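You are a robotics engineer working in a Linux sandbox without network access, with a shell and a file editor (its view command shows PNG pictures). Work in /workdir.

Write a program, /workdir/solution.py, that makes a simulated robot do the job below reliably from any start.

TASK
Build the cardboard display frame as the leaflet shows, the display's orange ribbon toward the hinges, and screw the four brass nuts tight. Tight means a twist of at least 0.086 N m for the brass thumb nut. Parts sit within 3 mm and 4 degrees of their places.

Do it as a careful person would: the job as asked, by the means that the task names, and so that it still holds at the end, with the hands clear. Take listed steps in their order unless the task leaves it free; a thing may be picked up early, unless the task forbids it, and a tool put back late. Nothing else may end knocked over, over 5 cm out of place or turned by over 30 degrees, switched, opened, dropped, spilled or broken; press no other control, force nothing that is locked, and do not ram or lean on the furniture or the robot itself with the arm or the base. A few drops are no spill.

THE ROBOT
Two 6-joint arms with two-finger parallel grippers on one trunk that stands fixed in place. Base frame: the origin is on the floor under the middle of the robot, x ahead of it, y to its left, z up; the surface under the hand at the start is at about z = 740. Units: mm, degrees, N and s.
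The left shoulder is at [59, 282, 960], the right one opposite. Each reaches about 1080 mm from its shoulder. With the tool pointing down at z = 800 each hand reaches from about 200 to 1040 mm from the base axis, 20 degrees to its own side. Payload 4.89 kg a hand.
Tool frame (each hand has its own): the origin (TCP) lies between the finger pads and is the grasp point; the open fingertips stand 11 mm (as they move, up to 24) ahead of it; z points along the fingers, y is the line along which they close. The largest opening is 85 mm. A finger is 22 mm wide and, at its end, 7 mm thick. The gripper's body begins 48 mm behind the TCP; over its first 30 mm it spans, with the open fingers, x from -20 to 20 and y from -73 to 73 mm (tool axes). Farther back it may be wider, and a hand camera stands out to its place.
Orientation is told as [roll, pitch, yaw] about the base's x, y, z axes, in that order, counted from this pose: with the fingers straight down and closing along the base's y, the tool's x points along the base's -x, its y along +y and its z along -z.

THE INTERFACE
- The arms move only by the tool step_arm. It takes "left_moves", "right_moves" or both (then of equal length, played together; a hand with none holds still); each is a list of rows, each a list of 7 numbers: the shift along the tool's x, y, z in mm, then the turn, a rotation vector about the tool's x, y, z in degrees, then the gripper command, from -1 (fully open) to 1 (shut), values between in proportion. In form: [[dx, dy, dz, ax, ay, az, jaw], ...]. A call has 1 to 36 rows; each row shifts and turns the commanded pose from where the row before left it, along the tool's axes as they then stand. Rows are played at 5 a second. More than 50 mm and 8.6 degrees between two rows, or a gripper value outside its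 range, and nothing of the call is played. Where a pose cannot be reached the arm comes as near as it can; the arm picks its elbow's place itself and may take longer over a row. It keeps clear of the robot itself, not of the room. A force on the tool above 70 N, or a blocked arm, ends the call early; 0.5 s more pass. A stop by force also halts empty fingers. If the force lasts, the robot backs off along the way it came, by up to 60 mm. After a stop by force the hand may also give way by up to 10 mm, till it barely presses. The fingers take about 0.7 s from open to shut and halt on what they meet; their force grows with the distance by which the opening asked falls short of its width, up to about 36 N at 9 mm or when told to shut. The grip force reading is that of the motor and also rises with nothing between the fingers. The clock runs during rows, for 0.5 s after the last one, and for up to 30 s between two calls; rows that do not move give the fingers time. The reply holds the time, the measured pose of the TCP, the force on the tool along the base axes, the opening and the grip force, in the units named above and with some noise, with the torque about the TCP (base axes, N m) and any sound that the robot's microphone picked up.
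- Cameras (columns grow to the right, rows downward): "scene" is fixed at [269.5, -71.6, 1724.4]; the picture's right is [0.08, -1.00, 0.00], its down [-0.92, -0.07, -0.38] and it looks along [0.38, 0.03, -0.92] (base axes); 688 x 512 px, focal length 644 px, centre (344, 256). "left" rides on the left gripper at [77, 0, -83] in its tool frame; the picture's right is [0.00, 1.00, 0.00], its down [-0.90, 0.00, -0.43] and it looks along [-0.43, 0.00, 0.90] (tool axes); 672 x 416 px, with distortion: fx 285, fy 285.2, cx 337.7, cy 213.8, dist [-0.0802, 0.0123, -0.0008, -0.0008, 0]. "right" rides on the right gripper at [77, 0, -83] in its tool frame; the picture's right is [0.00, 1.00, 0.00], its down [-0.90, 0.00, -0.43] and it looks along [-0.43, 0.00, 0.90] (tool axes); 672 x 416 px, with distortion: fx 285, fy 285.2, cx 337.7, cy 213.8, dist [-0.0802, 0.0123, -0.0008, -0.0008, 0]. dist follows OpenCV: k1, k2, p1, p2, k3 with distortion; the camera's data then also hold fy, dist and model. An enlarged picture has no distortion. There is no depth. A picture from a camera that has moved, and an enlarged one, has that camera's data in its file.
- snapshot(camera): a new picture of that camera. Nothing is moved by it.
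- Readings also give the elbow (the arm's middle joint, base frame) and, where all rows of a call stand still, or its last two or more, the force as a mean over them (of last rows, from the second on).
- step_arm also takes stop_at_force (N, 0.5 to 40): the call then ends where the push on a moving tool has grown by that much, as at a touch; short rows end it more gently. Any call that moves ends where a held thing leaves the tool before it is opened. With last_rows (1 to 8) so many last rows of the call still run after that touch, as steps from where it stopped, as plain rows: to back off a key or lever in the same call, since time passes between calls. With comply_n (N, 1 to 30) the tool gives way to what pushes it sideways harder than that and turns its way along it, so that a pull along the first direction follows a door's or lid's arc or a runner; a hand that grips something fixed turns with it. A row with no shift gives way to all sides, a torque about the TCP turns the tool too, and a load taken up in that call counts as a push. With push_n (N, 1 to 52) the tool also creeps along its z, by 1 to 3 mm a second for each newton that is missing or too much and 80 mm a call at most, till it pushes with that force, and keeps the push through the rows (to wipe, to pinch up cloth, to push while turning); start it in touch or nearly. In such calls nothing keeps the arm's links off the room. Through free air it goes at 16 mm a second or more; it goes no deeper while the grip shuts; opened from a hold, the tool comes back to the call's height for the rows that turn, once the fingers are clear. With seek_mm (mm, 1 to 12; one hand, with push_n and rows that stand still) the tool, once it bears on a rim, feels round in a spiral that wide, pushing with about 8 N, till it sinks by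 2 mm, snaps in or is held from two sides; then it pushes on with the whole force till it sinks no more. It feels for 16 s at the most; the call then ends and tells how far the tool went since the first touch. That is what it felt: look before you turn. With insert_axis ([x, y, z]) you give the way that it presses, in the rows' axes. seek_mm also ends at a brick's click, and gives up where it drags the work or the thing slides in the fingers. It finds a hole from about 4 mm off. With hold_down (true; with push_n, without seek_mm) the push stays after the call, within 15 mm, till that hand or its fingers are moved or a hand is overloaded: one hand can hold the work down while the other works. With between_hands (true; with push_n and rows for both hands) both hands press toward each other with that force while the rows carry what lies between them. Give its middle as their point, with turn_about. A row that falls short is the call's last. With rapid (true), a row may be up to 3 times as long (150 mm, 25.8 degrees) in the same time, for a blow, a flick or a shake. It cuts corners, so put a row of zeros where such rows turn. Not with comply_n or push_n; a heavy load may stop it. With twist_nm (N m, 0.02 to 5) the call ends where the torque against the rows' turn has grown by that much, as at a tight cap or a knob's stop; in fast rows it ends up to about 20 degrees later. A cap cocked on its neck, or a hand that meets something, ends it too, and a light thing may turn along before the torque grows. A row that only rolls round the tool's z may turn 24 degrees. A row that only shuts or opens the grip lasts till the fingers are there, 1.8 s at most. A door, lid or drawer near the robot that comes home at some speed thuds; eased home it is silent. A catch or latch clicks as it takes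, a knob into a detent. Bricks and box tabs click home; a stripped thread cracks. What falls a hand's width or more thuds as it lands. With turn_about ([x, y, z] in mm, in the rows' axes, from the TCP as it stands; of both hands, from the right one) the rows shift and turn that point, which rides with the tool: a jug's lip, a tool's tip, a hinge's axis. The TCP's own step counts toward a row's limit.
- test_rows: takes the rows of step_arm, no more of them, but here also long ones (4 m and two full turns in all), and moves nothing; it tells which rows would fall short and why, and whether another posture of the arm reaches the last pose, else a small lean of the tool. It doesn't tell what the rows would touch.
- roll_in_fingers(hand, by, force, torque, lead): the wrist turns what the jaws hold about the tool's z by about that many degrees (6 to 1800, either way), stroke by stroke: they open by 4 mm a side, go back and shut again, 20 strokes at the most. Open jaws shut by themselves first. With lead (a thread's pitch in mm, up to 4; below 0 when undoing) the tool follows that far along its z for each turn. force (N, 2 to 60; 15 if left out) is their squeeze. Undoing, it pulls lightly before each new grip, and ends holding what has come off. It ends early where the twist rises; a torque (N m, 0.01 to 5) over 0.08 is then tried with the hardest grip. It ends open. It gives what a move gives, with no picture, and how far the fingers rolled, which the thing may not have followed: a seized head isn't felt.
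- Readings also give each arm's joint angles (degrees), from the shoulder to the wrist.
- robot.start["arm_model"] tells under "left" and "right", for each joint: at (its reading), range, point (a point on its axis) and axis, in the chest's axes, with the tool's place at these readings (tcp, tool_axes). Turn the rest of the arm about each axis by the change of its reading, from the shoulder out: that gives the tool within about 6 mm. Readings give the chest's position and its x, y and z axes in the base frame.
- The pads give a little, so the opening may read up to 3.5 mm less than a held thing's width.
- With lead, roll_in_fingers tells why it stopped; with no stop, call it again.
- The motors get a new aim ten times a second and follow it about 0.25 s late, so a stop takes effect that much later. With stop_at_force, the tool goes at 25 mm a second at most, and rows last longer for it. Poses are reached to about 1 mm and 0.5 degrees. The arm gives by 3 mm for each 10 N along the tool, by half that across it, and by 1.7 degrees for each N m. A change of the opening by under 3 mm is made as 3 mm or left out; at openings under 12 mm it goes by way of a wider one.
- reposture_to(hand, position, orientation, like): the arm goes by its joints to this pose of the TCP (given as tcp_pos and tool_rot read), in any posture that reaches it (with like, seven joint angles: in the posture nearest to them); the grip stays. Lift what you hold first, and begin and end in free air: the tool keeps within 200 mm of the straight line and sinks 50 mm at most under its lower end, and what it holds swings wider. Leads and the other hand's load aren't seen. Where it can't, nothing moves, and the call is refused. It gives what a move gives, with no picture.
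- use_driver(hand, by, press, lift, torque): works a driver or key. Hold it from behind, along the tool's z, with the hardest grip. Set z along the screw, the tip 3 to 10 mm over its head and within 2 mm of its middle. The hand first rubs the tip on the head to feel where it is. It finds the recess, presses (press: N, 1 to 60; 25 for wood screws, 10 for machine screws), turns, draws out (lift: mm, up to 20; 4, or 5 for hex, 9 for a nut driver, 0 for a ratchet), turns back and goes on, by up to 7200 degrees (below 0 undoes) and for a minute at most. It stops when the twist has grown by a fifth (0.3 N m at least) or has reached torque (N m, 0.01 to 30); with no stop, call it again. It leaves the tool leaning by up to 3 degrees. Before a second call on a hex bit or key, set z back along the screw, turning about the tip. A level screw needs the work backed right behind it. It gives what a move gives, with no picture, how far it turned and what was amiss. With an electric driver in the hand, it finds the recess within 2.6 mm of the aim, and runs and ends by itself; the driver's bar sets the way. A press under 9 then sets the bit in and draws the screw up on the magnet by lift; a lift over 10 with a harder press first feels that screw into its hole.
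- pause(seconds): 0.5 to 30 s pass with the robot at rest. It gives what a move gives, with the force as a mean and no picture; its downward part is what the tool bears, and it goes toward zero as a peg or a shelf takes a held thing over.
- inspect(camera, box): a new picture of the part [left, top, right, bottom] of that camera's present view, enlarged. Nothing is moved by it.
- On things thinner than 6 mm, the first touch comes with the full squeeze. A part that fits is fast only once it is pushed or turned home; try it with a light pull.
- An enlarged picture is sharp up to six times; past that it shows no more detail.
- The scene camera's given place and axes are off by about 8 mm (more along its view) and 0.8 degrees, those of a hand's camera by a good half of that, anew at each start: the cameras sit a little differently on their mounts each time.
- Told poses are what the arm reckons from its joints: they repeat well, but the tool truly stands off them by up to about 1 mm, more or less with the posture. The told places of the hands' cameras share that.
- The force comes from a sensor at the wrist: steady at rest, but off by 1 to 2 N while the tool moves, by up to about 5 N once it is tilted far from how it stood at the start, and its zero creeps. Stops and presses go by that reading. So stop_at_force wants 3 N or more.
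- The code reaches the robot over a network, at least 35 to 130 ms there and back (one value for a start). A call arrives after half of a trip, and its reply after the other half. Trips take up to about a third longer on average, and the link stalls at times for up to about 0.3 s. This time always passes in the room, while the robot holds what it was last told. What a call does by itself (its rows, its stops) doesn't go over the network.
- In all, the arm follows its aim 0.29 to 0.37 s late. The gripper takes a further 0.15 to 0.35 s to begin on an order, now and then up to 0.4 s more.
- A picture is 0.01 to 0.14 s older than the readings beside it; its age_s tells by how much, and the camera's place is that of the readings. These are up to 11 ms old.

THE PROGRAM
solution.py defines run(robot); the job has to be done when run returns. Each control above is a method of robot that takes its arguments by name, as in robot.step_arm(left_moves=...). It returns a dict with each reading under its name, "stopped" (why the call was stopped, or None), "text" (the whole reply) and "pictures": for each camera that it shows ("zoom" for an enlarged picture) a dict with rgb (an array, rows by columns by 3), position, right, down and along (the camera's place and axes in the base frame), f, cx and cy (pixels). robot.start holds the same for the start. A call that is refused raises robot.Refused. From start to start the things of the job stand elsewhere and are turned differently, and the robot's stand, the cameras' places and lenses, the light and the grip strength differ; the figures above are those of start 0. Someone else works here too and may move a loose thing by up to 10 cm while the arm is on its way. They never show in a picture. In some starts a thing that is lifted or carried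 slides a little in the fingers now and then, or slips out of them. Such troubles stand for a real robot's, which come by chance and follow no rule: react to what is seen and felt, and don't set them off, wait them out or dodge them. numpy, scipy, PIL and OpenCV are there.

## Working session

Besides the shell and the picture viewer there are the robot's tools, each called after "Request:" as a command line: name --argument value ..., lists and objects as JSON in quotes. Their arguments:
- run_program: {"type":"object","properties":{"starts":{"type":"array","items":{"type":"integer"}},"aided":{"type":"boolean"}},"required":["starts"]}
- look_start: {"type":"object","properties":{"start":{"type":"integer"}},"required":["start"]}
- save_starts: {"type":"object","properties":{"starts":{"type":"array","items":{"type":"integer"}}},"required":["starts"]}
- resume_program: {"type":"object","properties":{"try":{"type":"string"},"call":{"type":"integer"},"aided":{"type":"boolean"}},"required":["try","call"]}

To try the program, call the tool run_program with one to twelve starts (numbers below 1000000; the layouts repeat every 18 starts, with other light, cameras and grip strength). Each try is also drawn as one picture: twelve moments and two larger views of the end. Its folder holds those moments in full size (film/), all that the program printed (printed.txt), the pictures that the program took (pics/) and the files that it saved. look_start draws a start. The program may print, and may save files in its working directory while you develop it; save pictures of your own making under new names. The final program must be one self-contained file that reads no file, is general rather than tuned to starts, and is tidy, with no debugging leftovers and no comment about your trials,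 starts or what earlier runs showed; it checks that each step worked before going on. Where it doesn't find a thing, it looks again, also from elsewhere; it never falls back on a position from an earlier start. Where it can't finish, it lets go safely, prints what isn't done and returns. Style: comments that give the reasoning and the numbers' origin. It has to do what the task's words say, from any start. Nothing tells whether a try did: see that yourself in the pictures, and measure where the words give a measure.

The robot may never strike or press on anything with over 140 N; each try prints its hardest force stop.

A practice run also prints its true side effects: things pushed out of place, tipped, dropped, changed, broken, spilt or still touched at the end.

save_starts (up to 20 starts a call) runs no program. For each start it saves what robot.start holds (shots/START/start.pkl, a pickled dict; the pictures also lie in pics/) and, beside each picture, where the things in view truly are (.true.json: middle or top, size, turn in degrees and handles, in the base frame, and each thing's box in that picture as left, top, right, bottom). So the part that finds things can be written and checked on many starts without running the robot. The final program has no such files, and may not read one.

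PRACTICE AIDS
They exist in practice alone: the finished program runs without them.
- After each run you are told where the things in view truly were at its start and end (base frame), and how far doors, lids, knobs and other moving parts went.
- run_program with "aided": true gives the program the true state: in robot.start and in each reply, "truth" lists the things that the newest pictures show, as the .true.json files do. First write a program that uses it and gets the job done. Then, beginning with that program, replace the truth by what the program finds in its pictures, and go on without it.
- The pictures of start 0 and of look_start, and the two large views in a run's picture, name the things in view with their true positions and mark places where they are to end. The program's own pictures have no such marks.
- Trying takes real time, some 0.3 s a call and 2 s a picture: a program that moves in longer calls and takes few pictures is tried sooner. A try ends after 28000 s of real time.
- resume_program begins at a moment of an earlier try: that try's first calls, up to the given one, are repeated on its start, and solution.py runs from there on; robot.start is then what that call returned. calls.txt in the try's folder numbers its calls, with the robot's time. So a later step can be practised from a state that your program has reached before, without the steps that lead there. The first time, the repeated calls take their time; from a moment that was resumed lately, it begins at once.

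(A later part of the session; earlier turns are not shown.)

```bash
cd /workdir/runs/006_start4; grep -v -e '^cal' -e '^down' -e '^grip' -e '^lift' -e '^open' printed.txt | cut -c1-170 | head -70; tail -5 calls.txt; ls pics | grep zoom.png | tail -22 | tr '\n' ' '
```

```text
corr [-2.41 -5.58 -5.23 -0.3  -0.47  0.15] [427.22  -9.41 754.99] yaw -47.18 tilt 0.09 mad 0.12013237419306164
===== brown spacer
locate back plate 0.90 [624.21 -71.23 745.8 ] yaw -43.77 tilt 0.11
studs 0.9 [623.78 -70.89 746.51] yaw -43.77 tilt 0.01  vs top [-0.54 -0.05  0.71] yaw -0.00 tilt 0.01
locate brown spacer 0.84 [427.18  -9.33 755.  ] yaw -47.16 tilt 0.08
locate brown spacer 0.78 [427.3   -9.17 754.81] yaw -47.11 tilt 0.22
   held 0.87 [ 0.46 -0.84  7.24] yaw -179.91 tilt 179.65 one view [ 0.4  -0.78  7.32] yaw -179.90 tilt 179.50
   held 0.94 [ 0.49 -0.86  7.21] yaw -179.83 tilt 179.60 one view [ 0.47 -0.93  7.18] yaw -179.78 tilt 179.56
   err [ 0.3  -0.47 30.07] yaw 0.00 tilt 0.07
insert | right t 44.1 [624.8, -70.9, 761.7] [0.4, 0.1, -43.6] F [0.0, 0.1, 1.0] T [-0.01, -0.01, 0.01] w 78.0 18.4 stop None []
locate brown spacer 0.82 [624.82 -70.86 754.13] yaw -43.75 tilt 0.30
   err [0.73 0.74 3.62] yaw 0.02 tilt 0.31
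locate brown spacer 0.84 [624.85 -71.12 749.63] yaw -43.79 tilt 0.42
   final [ 0.93  0.57 -0.89] yaw -0.02 tilt 0.42
===== brown spacer
locate brown spacer 0.88 [624.68 -71.32 749.72] yaw -43.77 tilt 0.43
studs 0.92 [624.17 -71.15 746.3 ] yaw -43.73 tilt 0.01  vs top [-0.52 -0.23  0.58] yaw 0.04 tilt 0.01
locate brown spacer 0.88 [ 838.   -128.91  755.03] yaw -41.53 tilt 0.40
locate brown spacer 0.88 [ 838.16 -128.95  755.03] yaw -41.56 tilt 0.25
   held 0.86 [ 0.78 -0.85  8.65] yaw -179.92 tilt 179.56 one view [ 0.74 -0.9   8.68] yaw -179.86 tilt 179.63
   held 0.93 [ 0.82 -0.87  8.58] yaw -179.91 tilt 179.58 one view [ 0.81 -0.93  8.58] yaw -179.82 tilt 179.66
   err [ 0.23 -0.32 26.04] yaw 0.03 tilt 0.27
insert | right t 67.9 [624.7, -70.9, 766.4] [-0.3, 0.6, -43.6] F [0.6, 0.1, 0.3] T [-0.02, 0.09, 0.0] w 78.0 32.2 stop None []
locate brown spacer 0.83 [624.66 -70.68 757.25] yaw -43.72 tilt 0.23
   err [0.03 0.68 2.95] yaw 0.00 tilt 0.22
locate brown spacer 0.85 [624.46 -70.98 753.23] yaw -43.76 tilt 0.45
   final [ 0.09  0.33 -1.07] yaw -0.03 tilt 0.45
===== display
locate brown spacer 0.82 [624.46 -71.1  753.21] yaw -43.78 tilt 0.50
studs 0.91 [624.24 -71.21 746.32] yaw -43.73 tilt 0.01  vs top [-0.15 -0.21  1.11] yaw 0.05 tilt 0.01
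locate display 0.82 [726.05   4.33 753.39] yaw -54.05 tilt 0.28
locate display 0.76 [725.97   4.23 753.65] yaw -54.08 tilt 0.34
   held 0.72 [ 1.2  -1.32 16.13] yaw 179.67 tilt 179.52 one view [ 1.2  -1.32 16.13] yaw 179.67 tilt 179.52
   held 0.67 [ 1.12 -1.38 16.32] yaw 179.61 tilt 179.32 one view [ 1.12 -1.38 16.32] yaw 179.61 tilt 179.32
   err [ 0.31 -0.37 12.38] yaw -0.07 tilt 0.35
insert | right t 89.5 [626.6, -71.4, 781.9] [-0.3, 0.4, -44.2] F [-1.3, -0.8, 4.2] T [-0.01, -0.12, -0.01] w 47.9 18.5 stop None []
locate display 0.67 [625.54 -72.01 764.34] yaw -43.69 tilt 1.23
   err [1.49 0.32 2.01] yaw 0.04 tilt 1.24
locate display 0.78 [624.65 -71.61 760.55] yaw -43.77 tilt 0.34
   final [ 0.57 -0.01 -1.77] yaw -0.04 tilt 0.34
===== white frame
locate brown spacer 0.46 [624.6  -71.29 753.19] yaw -43.63 tilt 0.27
studs 0.89 [624.22 -71.16 746.23] yaw -43.73 tilt 0.00  vs top [-0.4  -0.16  1.04] yaw -0.10 tilt 0.00
locate white frame 0.77 [509.93  63.39 753.31] yaw -47.53 tilt 1.48
locate white frame 0.73 [509.6   63.64 755.24] yaw -47.72 tilt 0.38
   held 0.96 [ 0.16 -0.86  8.62] yaw -179.69 tilt 179.76 one view [ 0.11 -0.84  8.59] yaw -179.64 tilt 179.67
   held 0.95 [ 0.12 -0.86  8.74] yaw -179.66 tilt 179.70 one view [ 0.15 -0.87  8.67] yaw -179.62 tilt 179.59
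   err [-0.09  0.44 21.93] yaw 0.09 tilt 0.29
insert | right t 109.4 [624.7, -70.6, 782.2] [0.0, 0.4, -43.4] F [0.1, -0.9, 0.6] T [0.07, 0.07, 0.03] w 78.0 17.4 stop stopped in row 7 (right hand): the force []
locate white frame 0.82 [625.04 -70.92 773.38] yaw -43.72 tilt 0.32
   err [ 0.43  0.74 15.15] yaw 0.01 tilt 0.33
locate white frame 0.84 [625.1  -70.88 757.33] yaw -43.85 tilt 0.05
   final [ 0.45  0.81 -0.9 ] yaw -0.11 tilt 0.05
===== white frame
locate white frame 0.82 [624.87 -70.78 757.47] yaw -43.82 tilt 0.13
studs 0.92 [624.32 -70.82 745.97] yaw -43.71 tilt 0.00  vs top [-0.36 -0.39  0.5 ] yaw 0.10 tilt 0.00
locate white frame 0.87 [ 766.65 -212.82  754.02] yaw -42.68 tilt 0.97
locate white frame 0.85 [ 766.72 -213.13  754.99] yaw -42.60 tilt 0.40
   held 0.94 [ 1.06 -0.95  7.5 ] yaw 179.96 tilt 179.30 one view [ 1.08 -0.93  7.53] yaw 179.96 tilt 179.21
   held 0.98 [ 1.01 -0.8   7.63] yaw 179.98 tilt 179.27 one view [ 1.01 -0.86  7.5 ] yaw 179.94 tilt 179.25
   err [ 0.2   0.22 17.69] yaw -0.07 tilt 0.25
insert | right t 132.8 [625.7, -71.0, 781.3] [0.7, -0.1, -43.8] F [-0.5, 0.1, 1.2] T [-0.06, 0.0, 0.01] w 78.0 17.9 stop stopped in row 8 (right hand): the force []
locate white frame 0.93 [625.38 -70.58 773.87] yaw -43.79 tilt 0.20
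   err [ 0.61  0.91 11.9 ] yaw -0.08 tilt 0.20
locate white frame 0.86 [624.56 -71.   760.18] yaw -43.93 tilt 0.54
   final [ 0.3   0.03 -1.79] yaw -0.22 tilt 0.55
===== green bezel
locate white frame 0.89 [624.12 -71.11 760.29] yaw -43.90 tilt 0.54
studs 0.89 [624.25 -70.84 745.96] yaw -43.73 tilt 0.00  vs top [-0.23  0.32  1.67] yaw 0.17 tilt 0.00
locate green bezel 0.87 [592.3  136.68 754.52] yaw -48.14 tilt 0.11
189 159.1 s inspect
190 159.2 s inspect
191 159.2 s inspect
192 162.8 s step_arm
193 163.6 s step_arm
174_zoom.png 177_zoom.png 179_zoom.png 180_zoom.png 181_zoom.png 182_zoom.png 183_zoom.png 186_zoom.png 188_zoom.png 192_zoom.png 193_zoom.png 194_zoom.png 198_zoom.png 199_zoom.png 200_zoom.png 204_zoom.png 208_zoom.png 211_zoom.png 212_zoom.png 213_zoom.png 214_zoom.png 215_zoom.png 
```

```bash
cd /workdir; ls; ls src dev runs; wc -l src/* dev/*; cat src/a_head.py
```

```text
dev
pics
runs
shots
solution.py
src
start0
view
dev:
ba1.py
dbg.py
e1.py
e2.py
e3.py
lib0.py
meas.py
mont.py
t_scene.py

runs:
002_start11
003_start7
004_start7
005_start4
006_start4

src:
a_head.py
b_vision.py
c_arm.py
   88 src/a_head.py
  284 src/b_vision.py
  150 src/c_arm.py
   52 dev/ba1.py
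   18 dev/dbg.py
   30 dev/e1.py
   38 dev/e2.py
   94 dev/e3.py
   41 dev/lib0.py
   29 dev/meas.py
   12 dev/mont.py
   20 dev/t_scene.py
  856 total
"""Builds the cardboard display frame and screws its four thumb nuts tight."""

import itertools

import cv2
import numpy as np
from scipy import fft, ndimage
from scipy.optimize import least_squares
from scipy.spatial.transform import Rotation

TABLE_Z = 740.0
UP = np.array([0.0, 0.0, 1.0])
TOOL_DOWN = np.diag([-1.0, 1.0, -1.0])
FULL_OPEN = 85.0


class Trouble(Exception):
    """A step did not work; the text says what was seen or felt."""


# ---------------------------------------------------------------- poses (4 x 4, mm, degrees)

def unit(v):
    return v / np.linalg.norm(v, axis=-1, keepdims=True)


def wrap(angle, period=360.0):
    return (angle + period / 2) % period - period / 2


def turn(rotvec):
    return Rotation.from_rotvec(np.asarray(rotvec, float), degrees=True).as_matrix()


def rotvec_of(rotation):
    return Rotation.from_matrix(rotation).as_rotvec(degrees=True)


def pose(position=(0, 0, 0), rotation=None):
    result = np.eye(4)
    result[:3, 3] = position
    if rotation is not None:
        result[:3, :3] = rotation
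    return result


def flat_pose(position, yaw):
    return pose(position, turn([0, 0, yaw]))


def nudge(six):
    """The pose of a shift (first three) and a rotation vector (last three)."""
    return pose(six[:3], turn(six[3:]))


def inverse(frame):
    return pose(-frame[:3, :3].T @ frame[:3, 3], frame[:3, :3].T)


def carry(frame, points):
    return np.asarray(points, float) @ frame[:3, :3].T + frame[:3, 3]


def raised(frame, height):
    return pose([0, 0, height]) @ frame


def yaw_of(frame):
    return np.degrees(np.arctan2(frame[1, 0], frame[0, 0]))


def tilt_of(frame):
    return np.degrees(np.arccos(np.clip(frame[2, 2], -1, 1)))


def gap(a, b):
    """Distance and angle between two poses."""
    return np.linalg.norm(a[:3, 3] - b[:3, 3]), np.linalg.norm(rotvec_of(a[:3, :3].T @ b[:3, :3]))


def level_gap(a, b):
    return np.linalg.norm(a[:2, 3] - b[:2, 3])


def tool_axes(yaw, lean=0.0, roll=0.0):
    """Fingers down; a positive lean, about the closing line, lifts the camera's side."""
    return turn([0, 0, yaw]) @ TOOL_DOWN @ turn([0, lean, 0]) @ turn([roll, 0, 0])
```

```bash
cd /workdir; cat src/b_vision.py
```

```text
# ---------------------------------------------------------------- pictures

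class View:
    """An enlarged picture: a plain pinhole view with its camera's pose."""

    def __init__(self, picture, correction=np.eye(4)):
        self.rgb = np.asarray(picture["rgb"], np.float32)
        axes = np.array([picture["right"], picture["down"], picture["along"]], float).T
        self.told = pose(picture["position"], Rotation.from_matrix(axes).as_matrix())
        self.camera = self.told @ correction
        self.f = picture["f"]
        # The given centre counts from the pixels' corner, array indices from their middle.
        self.centre = np.array([picture["cx"], picture["cy"]]) - 0.5
        # On a log scale an edge is as strong in shade as in light.
        self.log = np.log(cv2.GaussianBlur(self.rgb, (0, 0), 0.7) + 12.0)

    def project(self, points, camera=None):
        camera = self.camera if camera is None else camera
        q = (np.asarray(points, float) - camera[:3, 3]) @ camera[:3, :3]
        return self.centre + self.f * q[..., :2] / np.maximum(q[..., 2:], 1.0)

    def ray(self, pixels):
        flat = (np.asarray(pixels, float) - self.centre) / self.f
        return unit(np.concatenate([flat, np.ones_like(flat[..., :1])], -1) @ self.camera[:3, :3].T)

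    def on_level(self, pixels, z):
        ray = self.ray(pixels)
        return self.camera[:3, 3] + ray * (z - self.camera[2, 3]) / ray[..., 2:]

    def holds(self, pixels, margin=1.0):
        size = np.array(self.rgb.shape[1::-1])
        return np.all((pixels >= margin) & (pixels <= size - 1 - margin), axis=-1)

    def sample(self, pixels, image=None):
        image = self.log if image is None else image
        grid = np.asarray(pixels, np.float32).reshape(len(pixels), -1, 2)
        values = cv2.remap(image, grid[..., 0], grid[..., 1], cv2.INTER_LINEAR, borderMode=cv2.BORDER_REPLICATE)
        return values.reshape(np.shape(pixels)[:-1] + image.shape[2:])


class Plan:
    """A level area as the views show it from straight above, on a regular grid."""

    def __init__(self, views, low, high, z, cell):
        self.low, self.cell, self.z = np.asarray(low, float), cell, z
        x, y = np.meshgrid(np.arange(low[0], high[0], cell), np.arange(low[1], high[1], cell), indexing="ij")
        points = np.stack([x, y, np.full_like(x, z)], -1)
        self.rgb = np.zeros(x.shape + (3,), np.float32)
        self.slopes = np.zeros(x.shape + (2, 3), np.float32)
        self.seen = np.zeros(x.shape, bool)
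        for view in views:
            pixels = view.project(points)
            fresh = view.holds(pixels, 3) & ~self.seen
            if not fresh.any():
                continue
            # Each view is smoothed to the grid and differenced alone, so seams make no edges.
            size = view.f * cell / np.linalg.norm(points[fresh].mean(0) - view.camera[:3, 3])
            log = view.sample(pixels, cv2.GaussianBlur(view.log, (0, 0), max(0.3, 0.4 * size)))
            self.slopes[fresh] = np.stack(np.gradient(log, axis=(0, 1)), -2)[fresh]
            self.rgb[fresh] = np.exp(log[fresh]) - 12.0
            self.seen |= fresh

    def place(self, index):
        return np.append(self.low + self.cell * np.asarray(index, float), self.z)

    def directions(self):
        """Edge directions as complex numbers of twice the angle, of length 1 on any clear edge."""
        field = ((self.slopes[..., 0, :] + 1j * self.slopes[..., 1, :]) ** 2).mean(-1)
        return (field / (np.abs(field) + 0.035 ** 2)).astype(np.complex64)


# ---------------------------------------------------------------- the flat parts

HOLES = np.array([[68.0, 31.0, 0.0], [68.0, -31.0, 0.0], [-68.0, -31.0, 0.0], [-68.0, 31.0, 0.0]])


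def rectangle_edges(half_x, half_y, face_inside, centre=(0.0, 0.0), spacing=3.0):
    """The four sides of a rectangle, as rows of: edge point, direction into the face, direction along."""
    rows = []
    for axis, sign in itertools.product((0, 1), (-1, 1)):
        half = (half_x, half_y)
        reach = half[1 - axis] - 2.5
        for along in np.linspace(-reach, reach, int(2 * reach / spacing) + 1):
            point, inward = np.array([*centre, 0.0]), np.zeros(3)
            point[axis] += sign * half[axis]
            point[1 - axis] += along
            inward[axis] = -sign if face_inside else sign
            rows.append([point, inward, np.cross(UP, inward)])
    return np.array(rows)


def circle_edges(centre, radius, count, face_inside):
    angles = np.linspace(0, 2 * np.pi, count, endpoint=False)
    out = np.stack([np.cos(angles), np.sin(angles), np.zeros(count)], -1)
    return np.stack([centre + radius * out, -out if face_inside else out, np.cross(UP, out)], 1)


class Outline:
    """Edge points. Each knows its face's colour and the search widths (mm) that it is good for."""

    def __init__(self, groups):
        self.points, self.inward, self.along = np.concatenate([rows for rows, _, _ in groups]).transpose(1, 0, 2)
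        self.colour = np.concatenate([[colour] * len(rows) for rows, colour, _ in groups])
        self.widths = np.concatenate([[widths] * len(rows) for rows, _, widths in groups])


class Part(Outline):
    """A flat part. Its frame lies in the middle of its top face, x along its length."""

    def __init__(self, name, half, thickness, rest_z, groups, faces, period=180.0):
        super().__init__(groups)
        self.name, self.half, self.thickness, self.rest_z = name, half, thickness, rest_z
        self.faces, self.period = faces, period
        self.corners = np.array([[sx * half[0], sy * half[1], 0.0] for sx in (-1, 1) for sy in (-1, 1)])


def grid_points(xs, ys):
    return np.array([[x, y, 0.0] for x in xs for y in ys])


def sheet(name, colour, window):
    """The long outer edges carry a 1 mm strip of flutes, so they serve the rough fit alone."""
    outline = rectangle_edges(77.0, 40.0, True)
    ends = outline[:, 1, 0] != 0
    holes = np.concatenate([circle_edges(hole, 2.75, 16, False) for hole in HOLES])
    bars = np.concatenate([grid_points(np.linspace(-55, 55, 8), (-32, 32)), grid_points((-69, 69), (-16, 0, 16))])
    return Part(name, (77.0, 40.0), 4.0, TABLE_Z + 16.0,
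                [(outline[ends], colour, (0, 9)), (outline[~ends], colour, (3, 9)),
                 (rectangle_edges(*window, False), colour, (0, 9)), (holes, colour, (0, 2))], [(bars, colour)])


def display_edges():
    screen = rectangle_edges(57.0, 20.5, True, spacing=2.0)
    screen = screen[(screen[:, 0, 1] < 0) | (np.abs(screen[:, 0, 0]) > 25.0)]
    ribbon = rectangle_edges(22.0, 5.2, True, centre=(0.0, 19.2), spacing=2.0)
    return [(screen, "black", (0, 9)), (ribbon, "orange", (0, 4))]


SPACER = sheet("brown spacer", "brown", (50.0, 18.0))
FRAME = sheet("white frame", "white", (61.2, 25.2))
BEZEL = sheet("green bezel", "green", (55.0, 19.5))
PLATE = Part("back plate", (77.0, 40.0), 6.0, TABLE_Z + 6.0, [(rectangle_edges(77.0, 40.0, True, spacing=2.0), "brown", (0, 9))],
             [(grid_points(np.linspace(-42, 42, 6), np.linspace(-14, 14, 5)), "brown")])
DISPLAY = Part("display", (60.0, 24.0), 14.0, TABLE_Z + 14.0, display_edges(),
               [(grid_points(np.linspace(-16, 16, 5), (17, 21)), "orange"),
                (grid_points(np.linspace(-48, 48, 7), (-14, -4, 6)), "black")], period=360.0)


STUD_TOP = 26.0
STUD_RADIUS = 2.5


def stud_outline(eye):
    """The contours of the four round stud tips as seen from a point, in the plate's frame."""
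    rows = []
    for centre in HOLES + (STUD_TOP - STUD_RADIUS) * UP:
        sight = unit(centre - eye)
        up = unit(UP - sight[2] * sight)
        side = np.cross(sight, up)
        for angle in np.radians(np.linspace(-90, 90, 19)):
            out = np.cos(angle) * up + np.sin(angle) * side
            rows.append([centre + STUD_RADIUS * out, out, np.cross(sight, out)])
        rows += [[centre - depth * UP + sign * STUD_RADIUS * side, sign * side, up] for depth in (0.8, 1.6, 2.4) for sign in (-1, 1)]
    return Outline([(np.array(rows), "any", (0, 9))])


def has_colour(rgb, colour):
    """Loose tests on colour ratios, which hold under any of the room's lights."""
    r, g, b = np.moveaxis(np.maximum(rgb, 0.0) + 6.0, -1, 0)
    tests = {"brown": (r > 1.2 * g) & (g > 1.15 * b) & (r > 1.65 * b) & (r > 35),
             "orange": (r > 1.45 * g) & (r > 2.3 * b) & (r > 55),
             "green": (g > 1.05 * r) & (g > 1.3 * b),
             "white": (r < 1.65 * b) & (g < 1.1 * r) & (g > 0.95 * b) & (g > 60),
             "black": (r < 1.9 * b)}
    return np.select([colour == name for name in tests], list(tests.values()), True)


def find_edges(view, part, frame, reach):
    """Searches across each edge of the part, from its face outward, for the first clear step.

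    The first step is the top face's own border; the side walls come after it. Gives, for the
    edge points that were found: their indices, pixels, and picture normals in mm per pixel.
    """
    points = carry(frame, part.points)
    inward = part.inward @ frame[:3, :3].T
    at = view.project(points)
    along = view.project(carry(frame, part.points + 0.3 * part.along)) - at
    out = view.project(points - inward) - at
    normal = unit(along[:, ::-1] * [1, -1] + 1e-9)
    scale = (out * normal).sum(1)
    normal, scale = normal * np.sign(scale)[:, None], np.abs(scale) + 1e-6
    half = np.maximum(reach * scale, 2.5)
    steps = np.arange(-np.ceil(half.max()) - 2, np.ceil(half.max()) + 2.1, 0.5)
    line = at[:, None] + steps[:, None] * normal[:, None]
    profile = sum(view.sample(line + k * along[:, None]) for k in (-1, 0, 1)) / 3
    slope = np.sqrt((np.gradient(profile, axis=1) ** 2).mean(-1)) * 2
    usable = (np.abs(steps) <= half[:, None]) & view.holds(line, 3)
    before = np.exp(np.roll(profile, 4, axis=1)) - 12.0
    peak = (slope >= np.roll(slope, 1, 1)) & (slope > np.roll(slope, -1, 1)) & usable
    peak &= has_colour(before, part.colour[:, None])
    strongest = (slope * peak).max(1, keepdims=True)
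    peak &= (slope > 0.028) & (slope > 0.35 * strongest)
    found = np.flatnonzero(peak.any(1) & (part.widths[:, 0] <= reach) & (reach <= part.widths[:, 1]))
    first = peak[found].argmax(1)
    left, middle, right = (slope[found, first + k] for k in (-1, 0, 1))
    offset = steps[first] + 0.25 * (left - right) / (left - 2 * middle + right - 1e-9)
    return found, at[found] + offset[:, None] * normal[found], normal[found] / scale[found, None]


def edge_misfit(view, part, frame, edges, camera=None):
    found, pixels, normals = edges
    return ((view.project(carry(frame, part.points[found]), camera) - pixels) * normals).sum(1)


def solve(misfit, softness, prior, rounds=6):
    """Gauss-Newton from zero. misfit gives measurements, of which stray ones count for little
    (Cauchy weights), and conditions that always count."""
    x = np.zeros(len(prior))
    for _ in range(rounds):
        measured, wanted = misfit(x)
        residual = np.concatenate([measured, wanted])
        weight = np.concatenate([1 / (1 + (measured / softness) ** 2), np.ones(len(wanted))])
        jacobian = np.stack([(np.concatenate(misfit(x + 0.01 * step)) - residual) / 0.01 for step in np.eye(len(x))], 1)
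        normal = jacobian.T @ (jacobian * weight[:, None]) + np.diag(prior + 1e-4)
        x = x - np.linalg.solve(normal, jacobian.T @ (weight * residual) + prior * x)
    return x


def fit_part(views, part, frame, reaches=(6.0, 4.0, 2.0, 1.2, 0.8), level=False):
    """Draws the part's pose onto its edges. Gives the pose and the share of edges that agree."""
    for reach in reaches:
        edges = [find_edges(view, part, frame, reach) for view in views]
        if sum(len(e[0]) for e in edges) < 15:
            return frame, 0.0
        start = frame

        def misfit(x):
            moved = start @ nudge(x)
            tilt = np.degrees(moved[:2, 2]) * (8.0 if level else 0.0)
            return np.concatenate([edge_misfit(v, part, moved, e) for v, e in zip(views, edges)]), tilt

        # Height and tilt are held back while the edges are still uncertain.
        frame = start @ nudge(solve(misfit, 0.15 * reach, 0.02 * reach * np.array([0, 0, 1, 1, 1, 0])))
    agreed = np.zeros(len(part.points), bool)
    for view, e in zip(views, edges):
        pixel_mm = np.linalg.norm(e[2], axis=1)
        agreed[e[0][np.abs(edge_misfit(view, part, frame, e)) < 0.2 + 0.4 * pixel_mm]] = True
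    return frame, agreed[part.widths[:, 0] == 0].mean()


def face_share(views, part, frame):
    """The share of the part's faces that show their colour at this pose (of the worst face)."""
    shares = []
    for points, colour in part.faces:
        right = np.zeros(len(points), bool)
        for view in views:
            pixels = view.project(carry(frame, points))
            right |= view.holds(pixels) & has_colour(np.exp(view.sample(pixels)) - 12.0, np.array(colour))
        shares.append(right.mean())
    return min(shares)


def match_part(plan, part, count):
    """The best places and turns of the part's outline in a plan, as (score, pose)."""
    shape = [fft.next_fast_len(n + 1) for n in plan.seen.shape]
    field = fft.fft2(cv2.GaussianBlur(plan.directions().view(np.float32).reshape(*plan.seen.shape, 2), (0, 0), 0.7)
                     .view(np.complex64)[..., 0], shape)
    long_edges = part.widths[:, 1] > 3
    points = part.points[long_edges, 0] + 1j * part.points[long_edges, 1]
    normals = part.inward[long_edges, 0] + 1j * part.inward[long_edges, 1]
    best, best_yaw = np.full(shape, -1.0, np.float32), np.zeros(shape, np.float32)
    for yaw in np.arange(0.0, part.period, 3.0):
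        spin = np.exp(1j * np.radians(yaw))
        cells = points * spin / plan.cell
        stencil = np.zeros(shape, np.complex64)
        np.add.at(stencil, (np.rint(cells.real).astype(int), np.rint(cells.imag).astype(int)), (normals * spin) ** 2)
        score = fft.ifft2(field * np.conj(fft.fft2(stencil))).real / len(points)
        best_yaw[score > best] = yaw
        best = np.maximum(best, score)
    tops = np.argwhere((best == ndimage.maximum_filter(best, int(14 / plan.cell))) & (best > 0.15))
    tops = sorted(tops, key=lambda index: -best[tuple(index)])[:count]
    return [(best[tuple(index)], flat_pose(plan.place(index), best_yaw[tuple(index)])) for index in tops]
```

```bash
cd /workdir; cat src/c_arm.py; cat dev/e3.py; cat dev/dbg.py; cat dev/mont.py
```

```text
# ---------------------------------------------------------------- an arm and its camera

def finger_reach(opening):
    """How far the fingertips stand ahead of the TCP: they swing on 57 mm links, 11 to 24 mm."""
    return 24.3 - 57.15 * (0.995 - np.sqrt(1 - (opening / 114.3 - 0.096) ** 2))


class Arm:
    def __init__(self, robot, side):
        self.robot, self.side = robot, side
        self.reply = robot.start
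        self.aim = self.tool
        self.opening = FULL_OPEN
        picture = robot.start["pictures"][side]
        self.lens = {key: picture[key] for key in ("f", "cx", "cy", "dist")}
        self.size = np.array(np.shape(picture["rgb"])[1::-1])
        self.mount = inverse(self.tool) @ View(picture).told
        self.correction = np.eye(4)
        self.calibrated = False
        model = robot.start["arm_model"][side]
        points, axes = np.array(model["point"]), np.array(model["axis"])
        self.base = points[0] + robot.start["chest position"]
        across = axes[1]
        in_plane = points - np.outer(points @ across, across)
        self.upper, self.fore = np.linalg.norm(in_plane[3] - in_plane[0]), np.linalg.norm(in_plane[4] - in_plane[3])
        self.wrist_link = abs((points[6] - points[4]) @ axes[5])
        self.side_step = (points[5] - points[0]) @ across
        self.hand_length = (np.array(model["tcp"]) - points[5]) @ np.array(model["tool_axes"][2])

    def read(self, name):
        return np.array(self.reply[f"{self.side}_{name}"], float)

    @property
    def tool(self):
        rotation = Rotation.from_euler("xyz", self.read("tool_rot"), degrees=True).as_matrix()
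        return pose(self.read("tcp_pos"), rotation @ TOOL_DOWN)

    def posture(self, tool):
        """For a tool pose: reach to spare (mm), last joint's turn, arm's bearing, wrist housings."""
        wrist = tool[:3, 3] - self.hand_length * tool[:3, 2]
        span = wrist - self.base
        distance = max(np.hypot(span[0], span[1]), abs(self.side_step) + 1)
        bearing = np.arctan2(span[1], span[0]) - np.arcsin(self.side_step / distance)
        across = np.array([-np.sin(bearing), np.cos(bearing), 0.0])
        link = unit(np.cross(tool[:3, 2], across))
        fore_end = wrist - self.wrist_link * link - self.side_step * across
        stretch = np.linalg.norm(fore_end - self.base)
        twist = np.degrees(np.arctan2(np.cross(-link, tool[:3, 0]) @ tool[:3, 2], -link @ tool[:3, 0]))
        spare = min(self.upper + self.fore - stretch, stretch - 200.0)
        return spare, twist, np.degrees(bearing), np.array([wrist, wrist - self.wrist_link * link, fore_end])

    def reaches(self, tool, spare=8.0):
        margin, twist = self.posture(tool)[:2]
        return margin > spare and abs(twist) < 168.0

    def path(self, target, step):
        """Poses on the straight way there, turning the way round that the last joint allows."""
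        start = self.aim
        z = start[:3, :3].T @ target[:3, 2]
        axis = np.cross(UP, z)
        swing = axis * np.degrees(np.arctan2(np.linalg.norm(axis), z[2])) / (np.linalg.norm(axis) + 1e-12)
        spin = rotvec_of((start[:3, :3] @ turn(swing)).T @ target[:3, :3])[2]
        (_, twist0, bearing0, _), (_, twist1, bearing1, _) = self.posture(start), self.posture(target)
        wanted = twist1 - twist0 - (bearing1 - bearing0)
        spin = wanted + wrap(spin - wanted)
        shift = target[:3, 3] - start[:3, 3]
        count = int(max(np.linalg.norm(shift) / step, np.hypot(np.linalg.norm(swing), spin) / 8.0)) + 1
        return [pose(start[:3, 3] + t * shift, start[:3, :3] @ turn(t * swing) @ turn([0, 0, t * spin]))
                for t in np.arange(1, count + 1) / count]

    def play(self, poses, **options):
        """Runs through the poses; gives why it was stopped, or None."""
        for first in range(0, len(poses), 36):
            rows = []
            for target in poses[first:first + 36]:
                step = inverse(self.aim) @ target
                rows.append([*map(float, step[:3, 3]), *map(float, rotvec_of(step[:3, :3])), 1 - 2 * float(self.opening) / FULL_OPEN])
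                self.aim = target
            self.take(self.robot.step_arm(**{f"{self.side}_moves": rows}, **options))
            if self.reply["stopped"]:
                return self.reply["stopped"]
        return None

    def take(self, reply):
        """The robot keeps its aim between calls, unless it was stopped or fell short."""
        self.reply = reply
        distance, angle = gap(self.aim, self.tool)
        if reply["stopped"] or distance > 1.5 or angle > 0.8:
            self.aim = self.tool

    def move(self, *targets, step=40.0, **options):
        start, poses = self.aim, []
        for target in targets:
            poses += self.path(target, step)
            self.aim = target
        self.aim = start
        return self.play(poses, **options)

    def settle(self, target, within=0.6, tries=3):
        """The arm lands on steps of about 1 mm and 0.5 degrees; this seeks the nearest one."""
        for _ in range(tries):
            distance, angle = gap(self.tool, target)
            if level_gap(self.tool, target) < within and distance < 1.0 and angle < 0.42:
                break
            self.move(self.aim @ inverse(self.tool) @ target, step=10.0)

    def travel(self, target, height):
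        """Up to at least that height, across, and down to the target."""
        here = self.aim
        level = max(height, min(here[2, 3], target[2, 3]))
        stops = [raised(end, level - end[2, 3]) for end in (here, target) if end[2, 3] < level - 1]
        if self.move(*stops, target) or gap(self.tool, target)[0] > 8.0:
            raise Trouble(f"the {self.side} arm did not get to {target[:3, 3].round()}: {self.reply['stopped']}")
        self.settle(target, within=1.5, tries=1)

    def grip(self, opening, rows=3):
        self.opening = opening
        self.play([self.aim] * rows)
        return float(self.read("grip_width"))

    def camera_at(self, tool):
        return tool @ self.mount @ self.correction

    def tool_of(self, view):
        return view.told @ inverse(self.mount)

    def aimed(self, point, distance, axes):
        """The tool pose with these axes from which the camera looks straight at the point."""
        camera = axes @ self.mount[:3, :3]
        return pose(point - distance * camera[:, 2] - axes @ self.mount[:3, 3], axes)

    def enlarge(self, box):
        picture = self.robot.inspect(camera=self.side, box=[int(v) for v in np.rint(box)])["pictures"]["zoom"]
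        return View(picture, self.correction)

    def look(self, points, margin):
        """An enlarged picture that takes in the points, with a margin in mm around them."""
        q = carry(inverse(self.camera_at(self.tool)), np.reshape(points, (-1, 3)))
        depth = np.maximum(q[:, 2:], 20.0)
        flat = np.clip(np.concatenate([(q[:, :2] + margin) / depth, (q[:, :2] - margin) / depth]), -1.4, 1.4)
        r2 = (flat ** 2).sum(1, keepdims=True)
        k1, k2 = self.lens["dist"][:2]
        pixels = flat * (1 + k1 * r2 + k2 * r2 ** 2) * self.lens["f"] + [self.lens["cx"], self.lens["cy"]]
        low, high = np.clip(pixels.min(0), 0, self.size), np.clip(pixels.max(0), 0, self.size)
        # The box gets the picture's own shape, and six times is the most that shows more.
        half = self.size / 2 * np.clip(((high - low) / self.size).max(), 1 / 6, 1.0)
        middle = np.clip((low + high) / 2, half, self.size - half)
        return self.enlarge([*(middle - half), *(middle + half)])

NAMES={'oak':PLATE,'bro':SPACER,'whi':FRAME,'gre':BEZEL,'dis':DISPLAY}
def fmt(T): return '%s yaw %.2f tilt %.2f'%(T[:3,3].round(2),yaw_of(T),tilt_of(T))
def show(arm,m):
    L=arm.reply;h=arm.side
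    print(m,'|',h,'t',L['t'],L[h+'_tcp_pos'],L[h+'_tool_rot'],'F',L[h+'_wrist_force'],'T',L[h+'_wrist_torque'],'w',L[h+'_grip_width'],L[h+'_grip_force'],'stop',str(L['stopped'])[:40],[v for k,v in L.items() if 'sound' in k or 'hear' in k])
def calibrate(arm,part,frame):
    yaw=wrap(yaw_of(frame),180)+90
    seen=[]
    for dy,lean,roll in [(0,10,0),(-90,0,0),(-160,0,0),(-90,25,-20),(0,-20,0),(0,0,22),(70,10,0)]:
        T=arm.aimed(frame[:3,3],225,tool_axes(yaw+dy,lean,roll))
        if not arm.reaches(T): print('skip',dy,lean,roll);continue
        arm.travel(T,850)
        v=arm.look(carry(frame,part.corners),25 if not seen else 14)
        plan=Plan([v],frame[:2,3]-130,frame[:2,3]+130,frame[2,3],1.5)
        sc,g=match_part(plan,part,1)[0]
        g[:3,:3]=turn([0,0,yaw_of(frame)+wrap(yaw_of(g)-yaw_of(frame),180)])
        f,q=fit_part([v],part,g)
        print('cal',sc,q,fmt(f))
        seen.append((v,find_edges(v,part,f,1.2)))
        if len(seen)==1: frame=flat_pose([*f[:2,3],part.rest_z],yaw_of(f))
    def mis(x):
        return np.concatenate([edge_misfit(v,part,frame@nudge(x[6:]),e,v.told@nudge(x[:6])) for v,e in seen])
    x=np.zeros(12)
    x=least_squares(mis,x,loss='soft_l1',f_scale=.3).x
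    print('corr',x[:6].round(2),fmt(frame@nudge(x[6:])),'mad',np.median(np.abs(mis(x))))
    arm.correction=nudge(x[:6])
def locate(arm,part,frame,margin=20):
    v=arm.look(carry(frame,part.corners),margin)
    f,q=fit_part([v],part,frame)
    print('locate',part.name,'%.2f'%q,fmt(f))
    return f

def studs(arm,plate,top,seat):
    arm.travel(pose(plate[:3,3]+[0,0,80],tool_axes(yaw_of(plate))),830)
    f=locate(arm,top,plate@pose([0,0,seat]),12)@pose([0,0,-seat])
    f=flat_pose(f[:3,3],yaw_of(f))
    vs=[arm.look(carry(f,s+[0,0,22]),10) for s in HOLES]
    o=stud_outline(carry(inverse(f),vs[0].camera[:3,3]))
    g,q=fit_part(vs,o,f,(1.5,1,.6,.4),level=True)
    print('studs',q,fmt(g),' vs top',fmt(inverse(f)@g))
    return g
def held_look(arm,part,held):
    f=arm.tool@held
    vs=[arm.look(carry(f,part.corners),8)]
    f,q=fit_part(vs,part,f)
    h1=inverse(arm.tool_of(vs[0]))@f
    if part is not DISPLAY:
        vs=[arm.look(carry(f,[[s*77,-36,0],[s*77,36,0],[s*45,0,0]]),2) for s in (-1,1)]+vs
        f,q=fit_part(vs,part,f,(1.2,.8))
    h=inverse(arm.tool_of(vs[0]))@f
    print('   held %.2f'%q,fmt(h),'one view',fmt(h1));return h
def run(robot):
    L,R=Arm(robot,'left'),Arm(robot,'right')
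    T=robot.start['truth']
    def tr(k): return [flat_pose([*t['centre'][:2],NAMES[k].rest_z],t['yaw']) for t in T if t['name'][:3]==k]
    L.travel(pose([380,450,1000],tool_axes(0)),1000)
    arm=R
    br=sorted(tr('bro'),key=lambda f:f[0,3])
    calibrate(arm,SPACER,br[0])
    plate=tr('oak')[0]@pose([0,-8,0])
    wh=sorted(tr('whi'),key=lambda f:f[0,3])
    top,tz=PLATE,0
    for part,frame,seat,w,squeeze in [(SPACER,br[0],4,78,74),(SPACER,br[1],8,78,0),(DISPLAY,tr('dis')[0],16,48,43),(FRAME,wh[0],12,78,74),(FRAME,wh[1],16,78,74),(BEZEL,tr('gre')[0],20,78,74)]:
        print('=====',part.name)
        plate=studs(arm,plate,top,tz)
        yaw=yaw_of(plate)+wrap(yaw_of(frame)-yaw_of(plate),180)
        frame=flat_pose(frame[:3,3],yaw_of(frame) if part is DISPLAY else yaw)
        arm.opening=85 if w>60 else 66
        arm.travel(pose(frame[:3,3]+[0,0,60],tool_axes(yaw)),830)
        frame=locate(arm,part,frame)
        yaw=yaw+wrap(yaw_of(frame)-yaw,180)
        g=pose(frame[:3,3]+[0,0,finger_reach(w)-6],tool_axes(yaw))
        arm.move(raised(g,20));frame=locate(arm,part,frame,8)
        g=pose(frame[:3,3]+[0,0,finger_reach(w)-6],tool_axes(yaw+wrap(yaw_of(frame)-yaw,180)))
        arm.move(g,step=4,stop_at_force=5);show(arm,'down')
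        arm.grip(squeeze,5);show(arm,'grip')
        held=inverse(arm.tool)@frame
        arm.move(raised(arm.aim,35),step=12);show(arm,'lift')
        held=held_look(arm,part,held)
        goal=plate@pose([0,0,seat])
        if part is not DISPLAY and abs(wrap(yaw_of(arm.tool@held)-yaw_of(goal)))>90: goal=goal@flat_pose([0,0,0],180)
        hover=raised(goal,26-seat+4+4 if part is not DISPLAY else 12)
        arm.travel(hover@inverse(held),arm.aim[2,3])
        held=held_look(arm,part,held)
        arm.move(hover@inverse(held));arm.settle(hover@inverse(held))
        print('   err',fmt(inverse(goal)@arm.tool@held))
        arm.move(arm.aim@inverse(hover@inverse(held))@raised(goal,3 if part is not DISPLAY else 0.5)@inverse(held),step=2,stop_at_force=10);show(arm,'insert')
        f=locate(arm,part,arm.tool@held,8);print('   err',fmt(inverse(goal)@f))
        arm.grip(85 if w>60 else 60,4);show(arm,'open')
        arm.move(raised(arm.aim,50),step=15)
        f=locate(arm,part,goal,8);print('   final',fmt(inverse(goal)@f))
        top,tz=(part,seat) if part is not DISPLAY else (top,tz)
    plate=studs(arm,plate,top,tz)
    arm.travel(pose([380,-450,1000],tool_axes(0)),900)
import sys,json,pickle,time,glob,os
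sys.path.insert(0,'/workdir/dev')
from mont import mont
for _f in sorted(glob.glob('/workdir/src/[a-z]_*.py')): exec(compile(open(_f).read(),_f,'exec'))
def pic(run,n):
    f=glob.glob(f'/workdir/runs/{run}*/pics/{n:03d}_*.json')
    f=[x for x in f if 'true' not in x][0]
    P=json.load(open(f));P['rgb']=cv2.imread(f[:-4]+'png')[...,::-1];return P
def fmt(T): return '%s yaw %.2f tilt %.2f'%(T[:3,3].round(2),yaw_of(T),tilt_of(T))
def draw(v,part=None,frame=None,reach=1.2,s=1.5,gain=1.0):
    im=cv2.resize(np.clip(v.rgb[...,::-1]*gain,0,255).astype(np.uint8),None,fx=s,fy=s,interpolation=cv2.INTER_CUBIC)
    if part is not None:
        dots(im,v.project(carry(frame,part.points)),(255,0,0),s)
        dots(im,find_edges(v,part,frame,reach)[1],(0,255,255),s)
    return im
def dots(im,px,col,s,r=1.2):
    for p in np.reshape(px,(-1,2)):
        if np.all(np.abs(p)<5000): cv2.circle(im,tuple(np.rint(((p+.5)*s-.5)*16).astype(int).tolist()),int(r*16),col,-1,cv2.LINE_AA,4)
import sys,cv2,numpy as np
def mont(files,out,cols=3,scale=1):
    ims=[cv2.imread(f) if isinstance(f,str) else f for f in files]
    ims=[cv2.resize(i,None,fx=scale,fy=scale,interpolation=cv2.INTER_AREA if scale<1 else cv2.INTER_CUBIC) for i in ims]
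    h=max(i.shape[0] for i in ims);w=max(i.shape[1] for i in ims)
    rows=(len(ims)+cols-1)//cols
    M=np.zeros((rows*h,cols*w,3),np.uint8)
    for k,i in enumerate(ims):
        M[k//cols*h:k//cols*h+i.shape[0],k%cols*w:k%cols*w+i.shape[1]]=i
    cv2.imwrite(out,M)
if __name__=='__main__':
    mont(sys.argv[4:],sys.argv[1],int(sys.argv[2]),float(sys.argv[3]))
```

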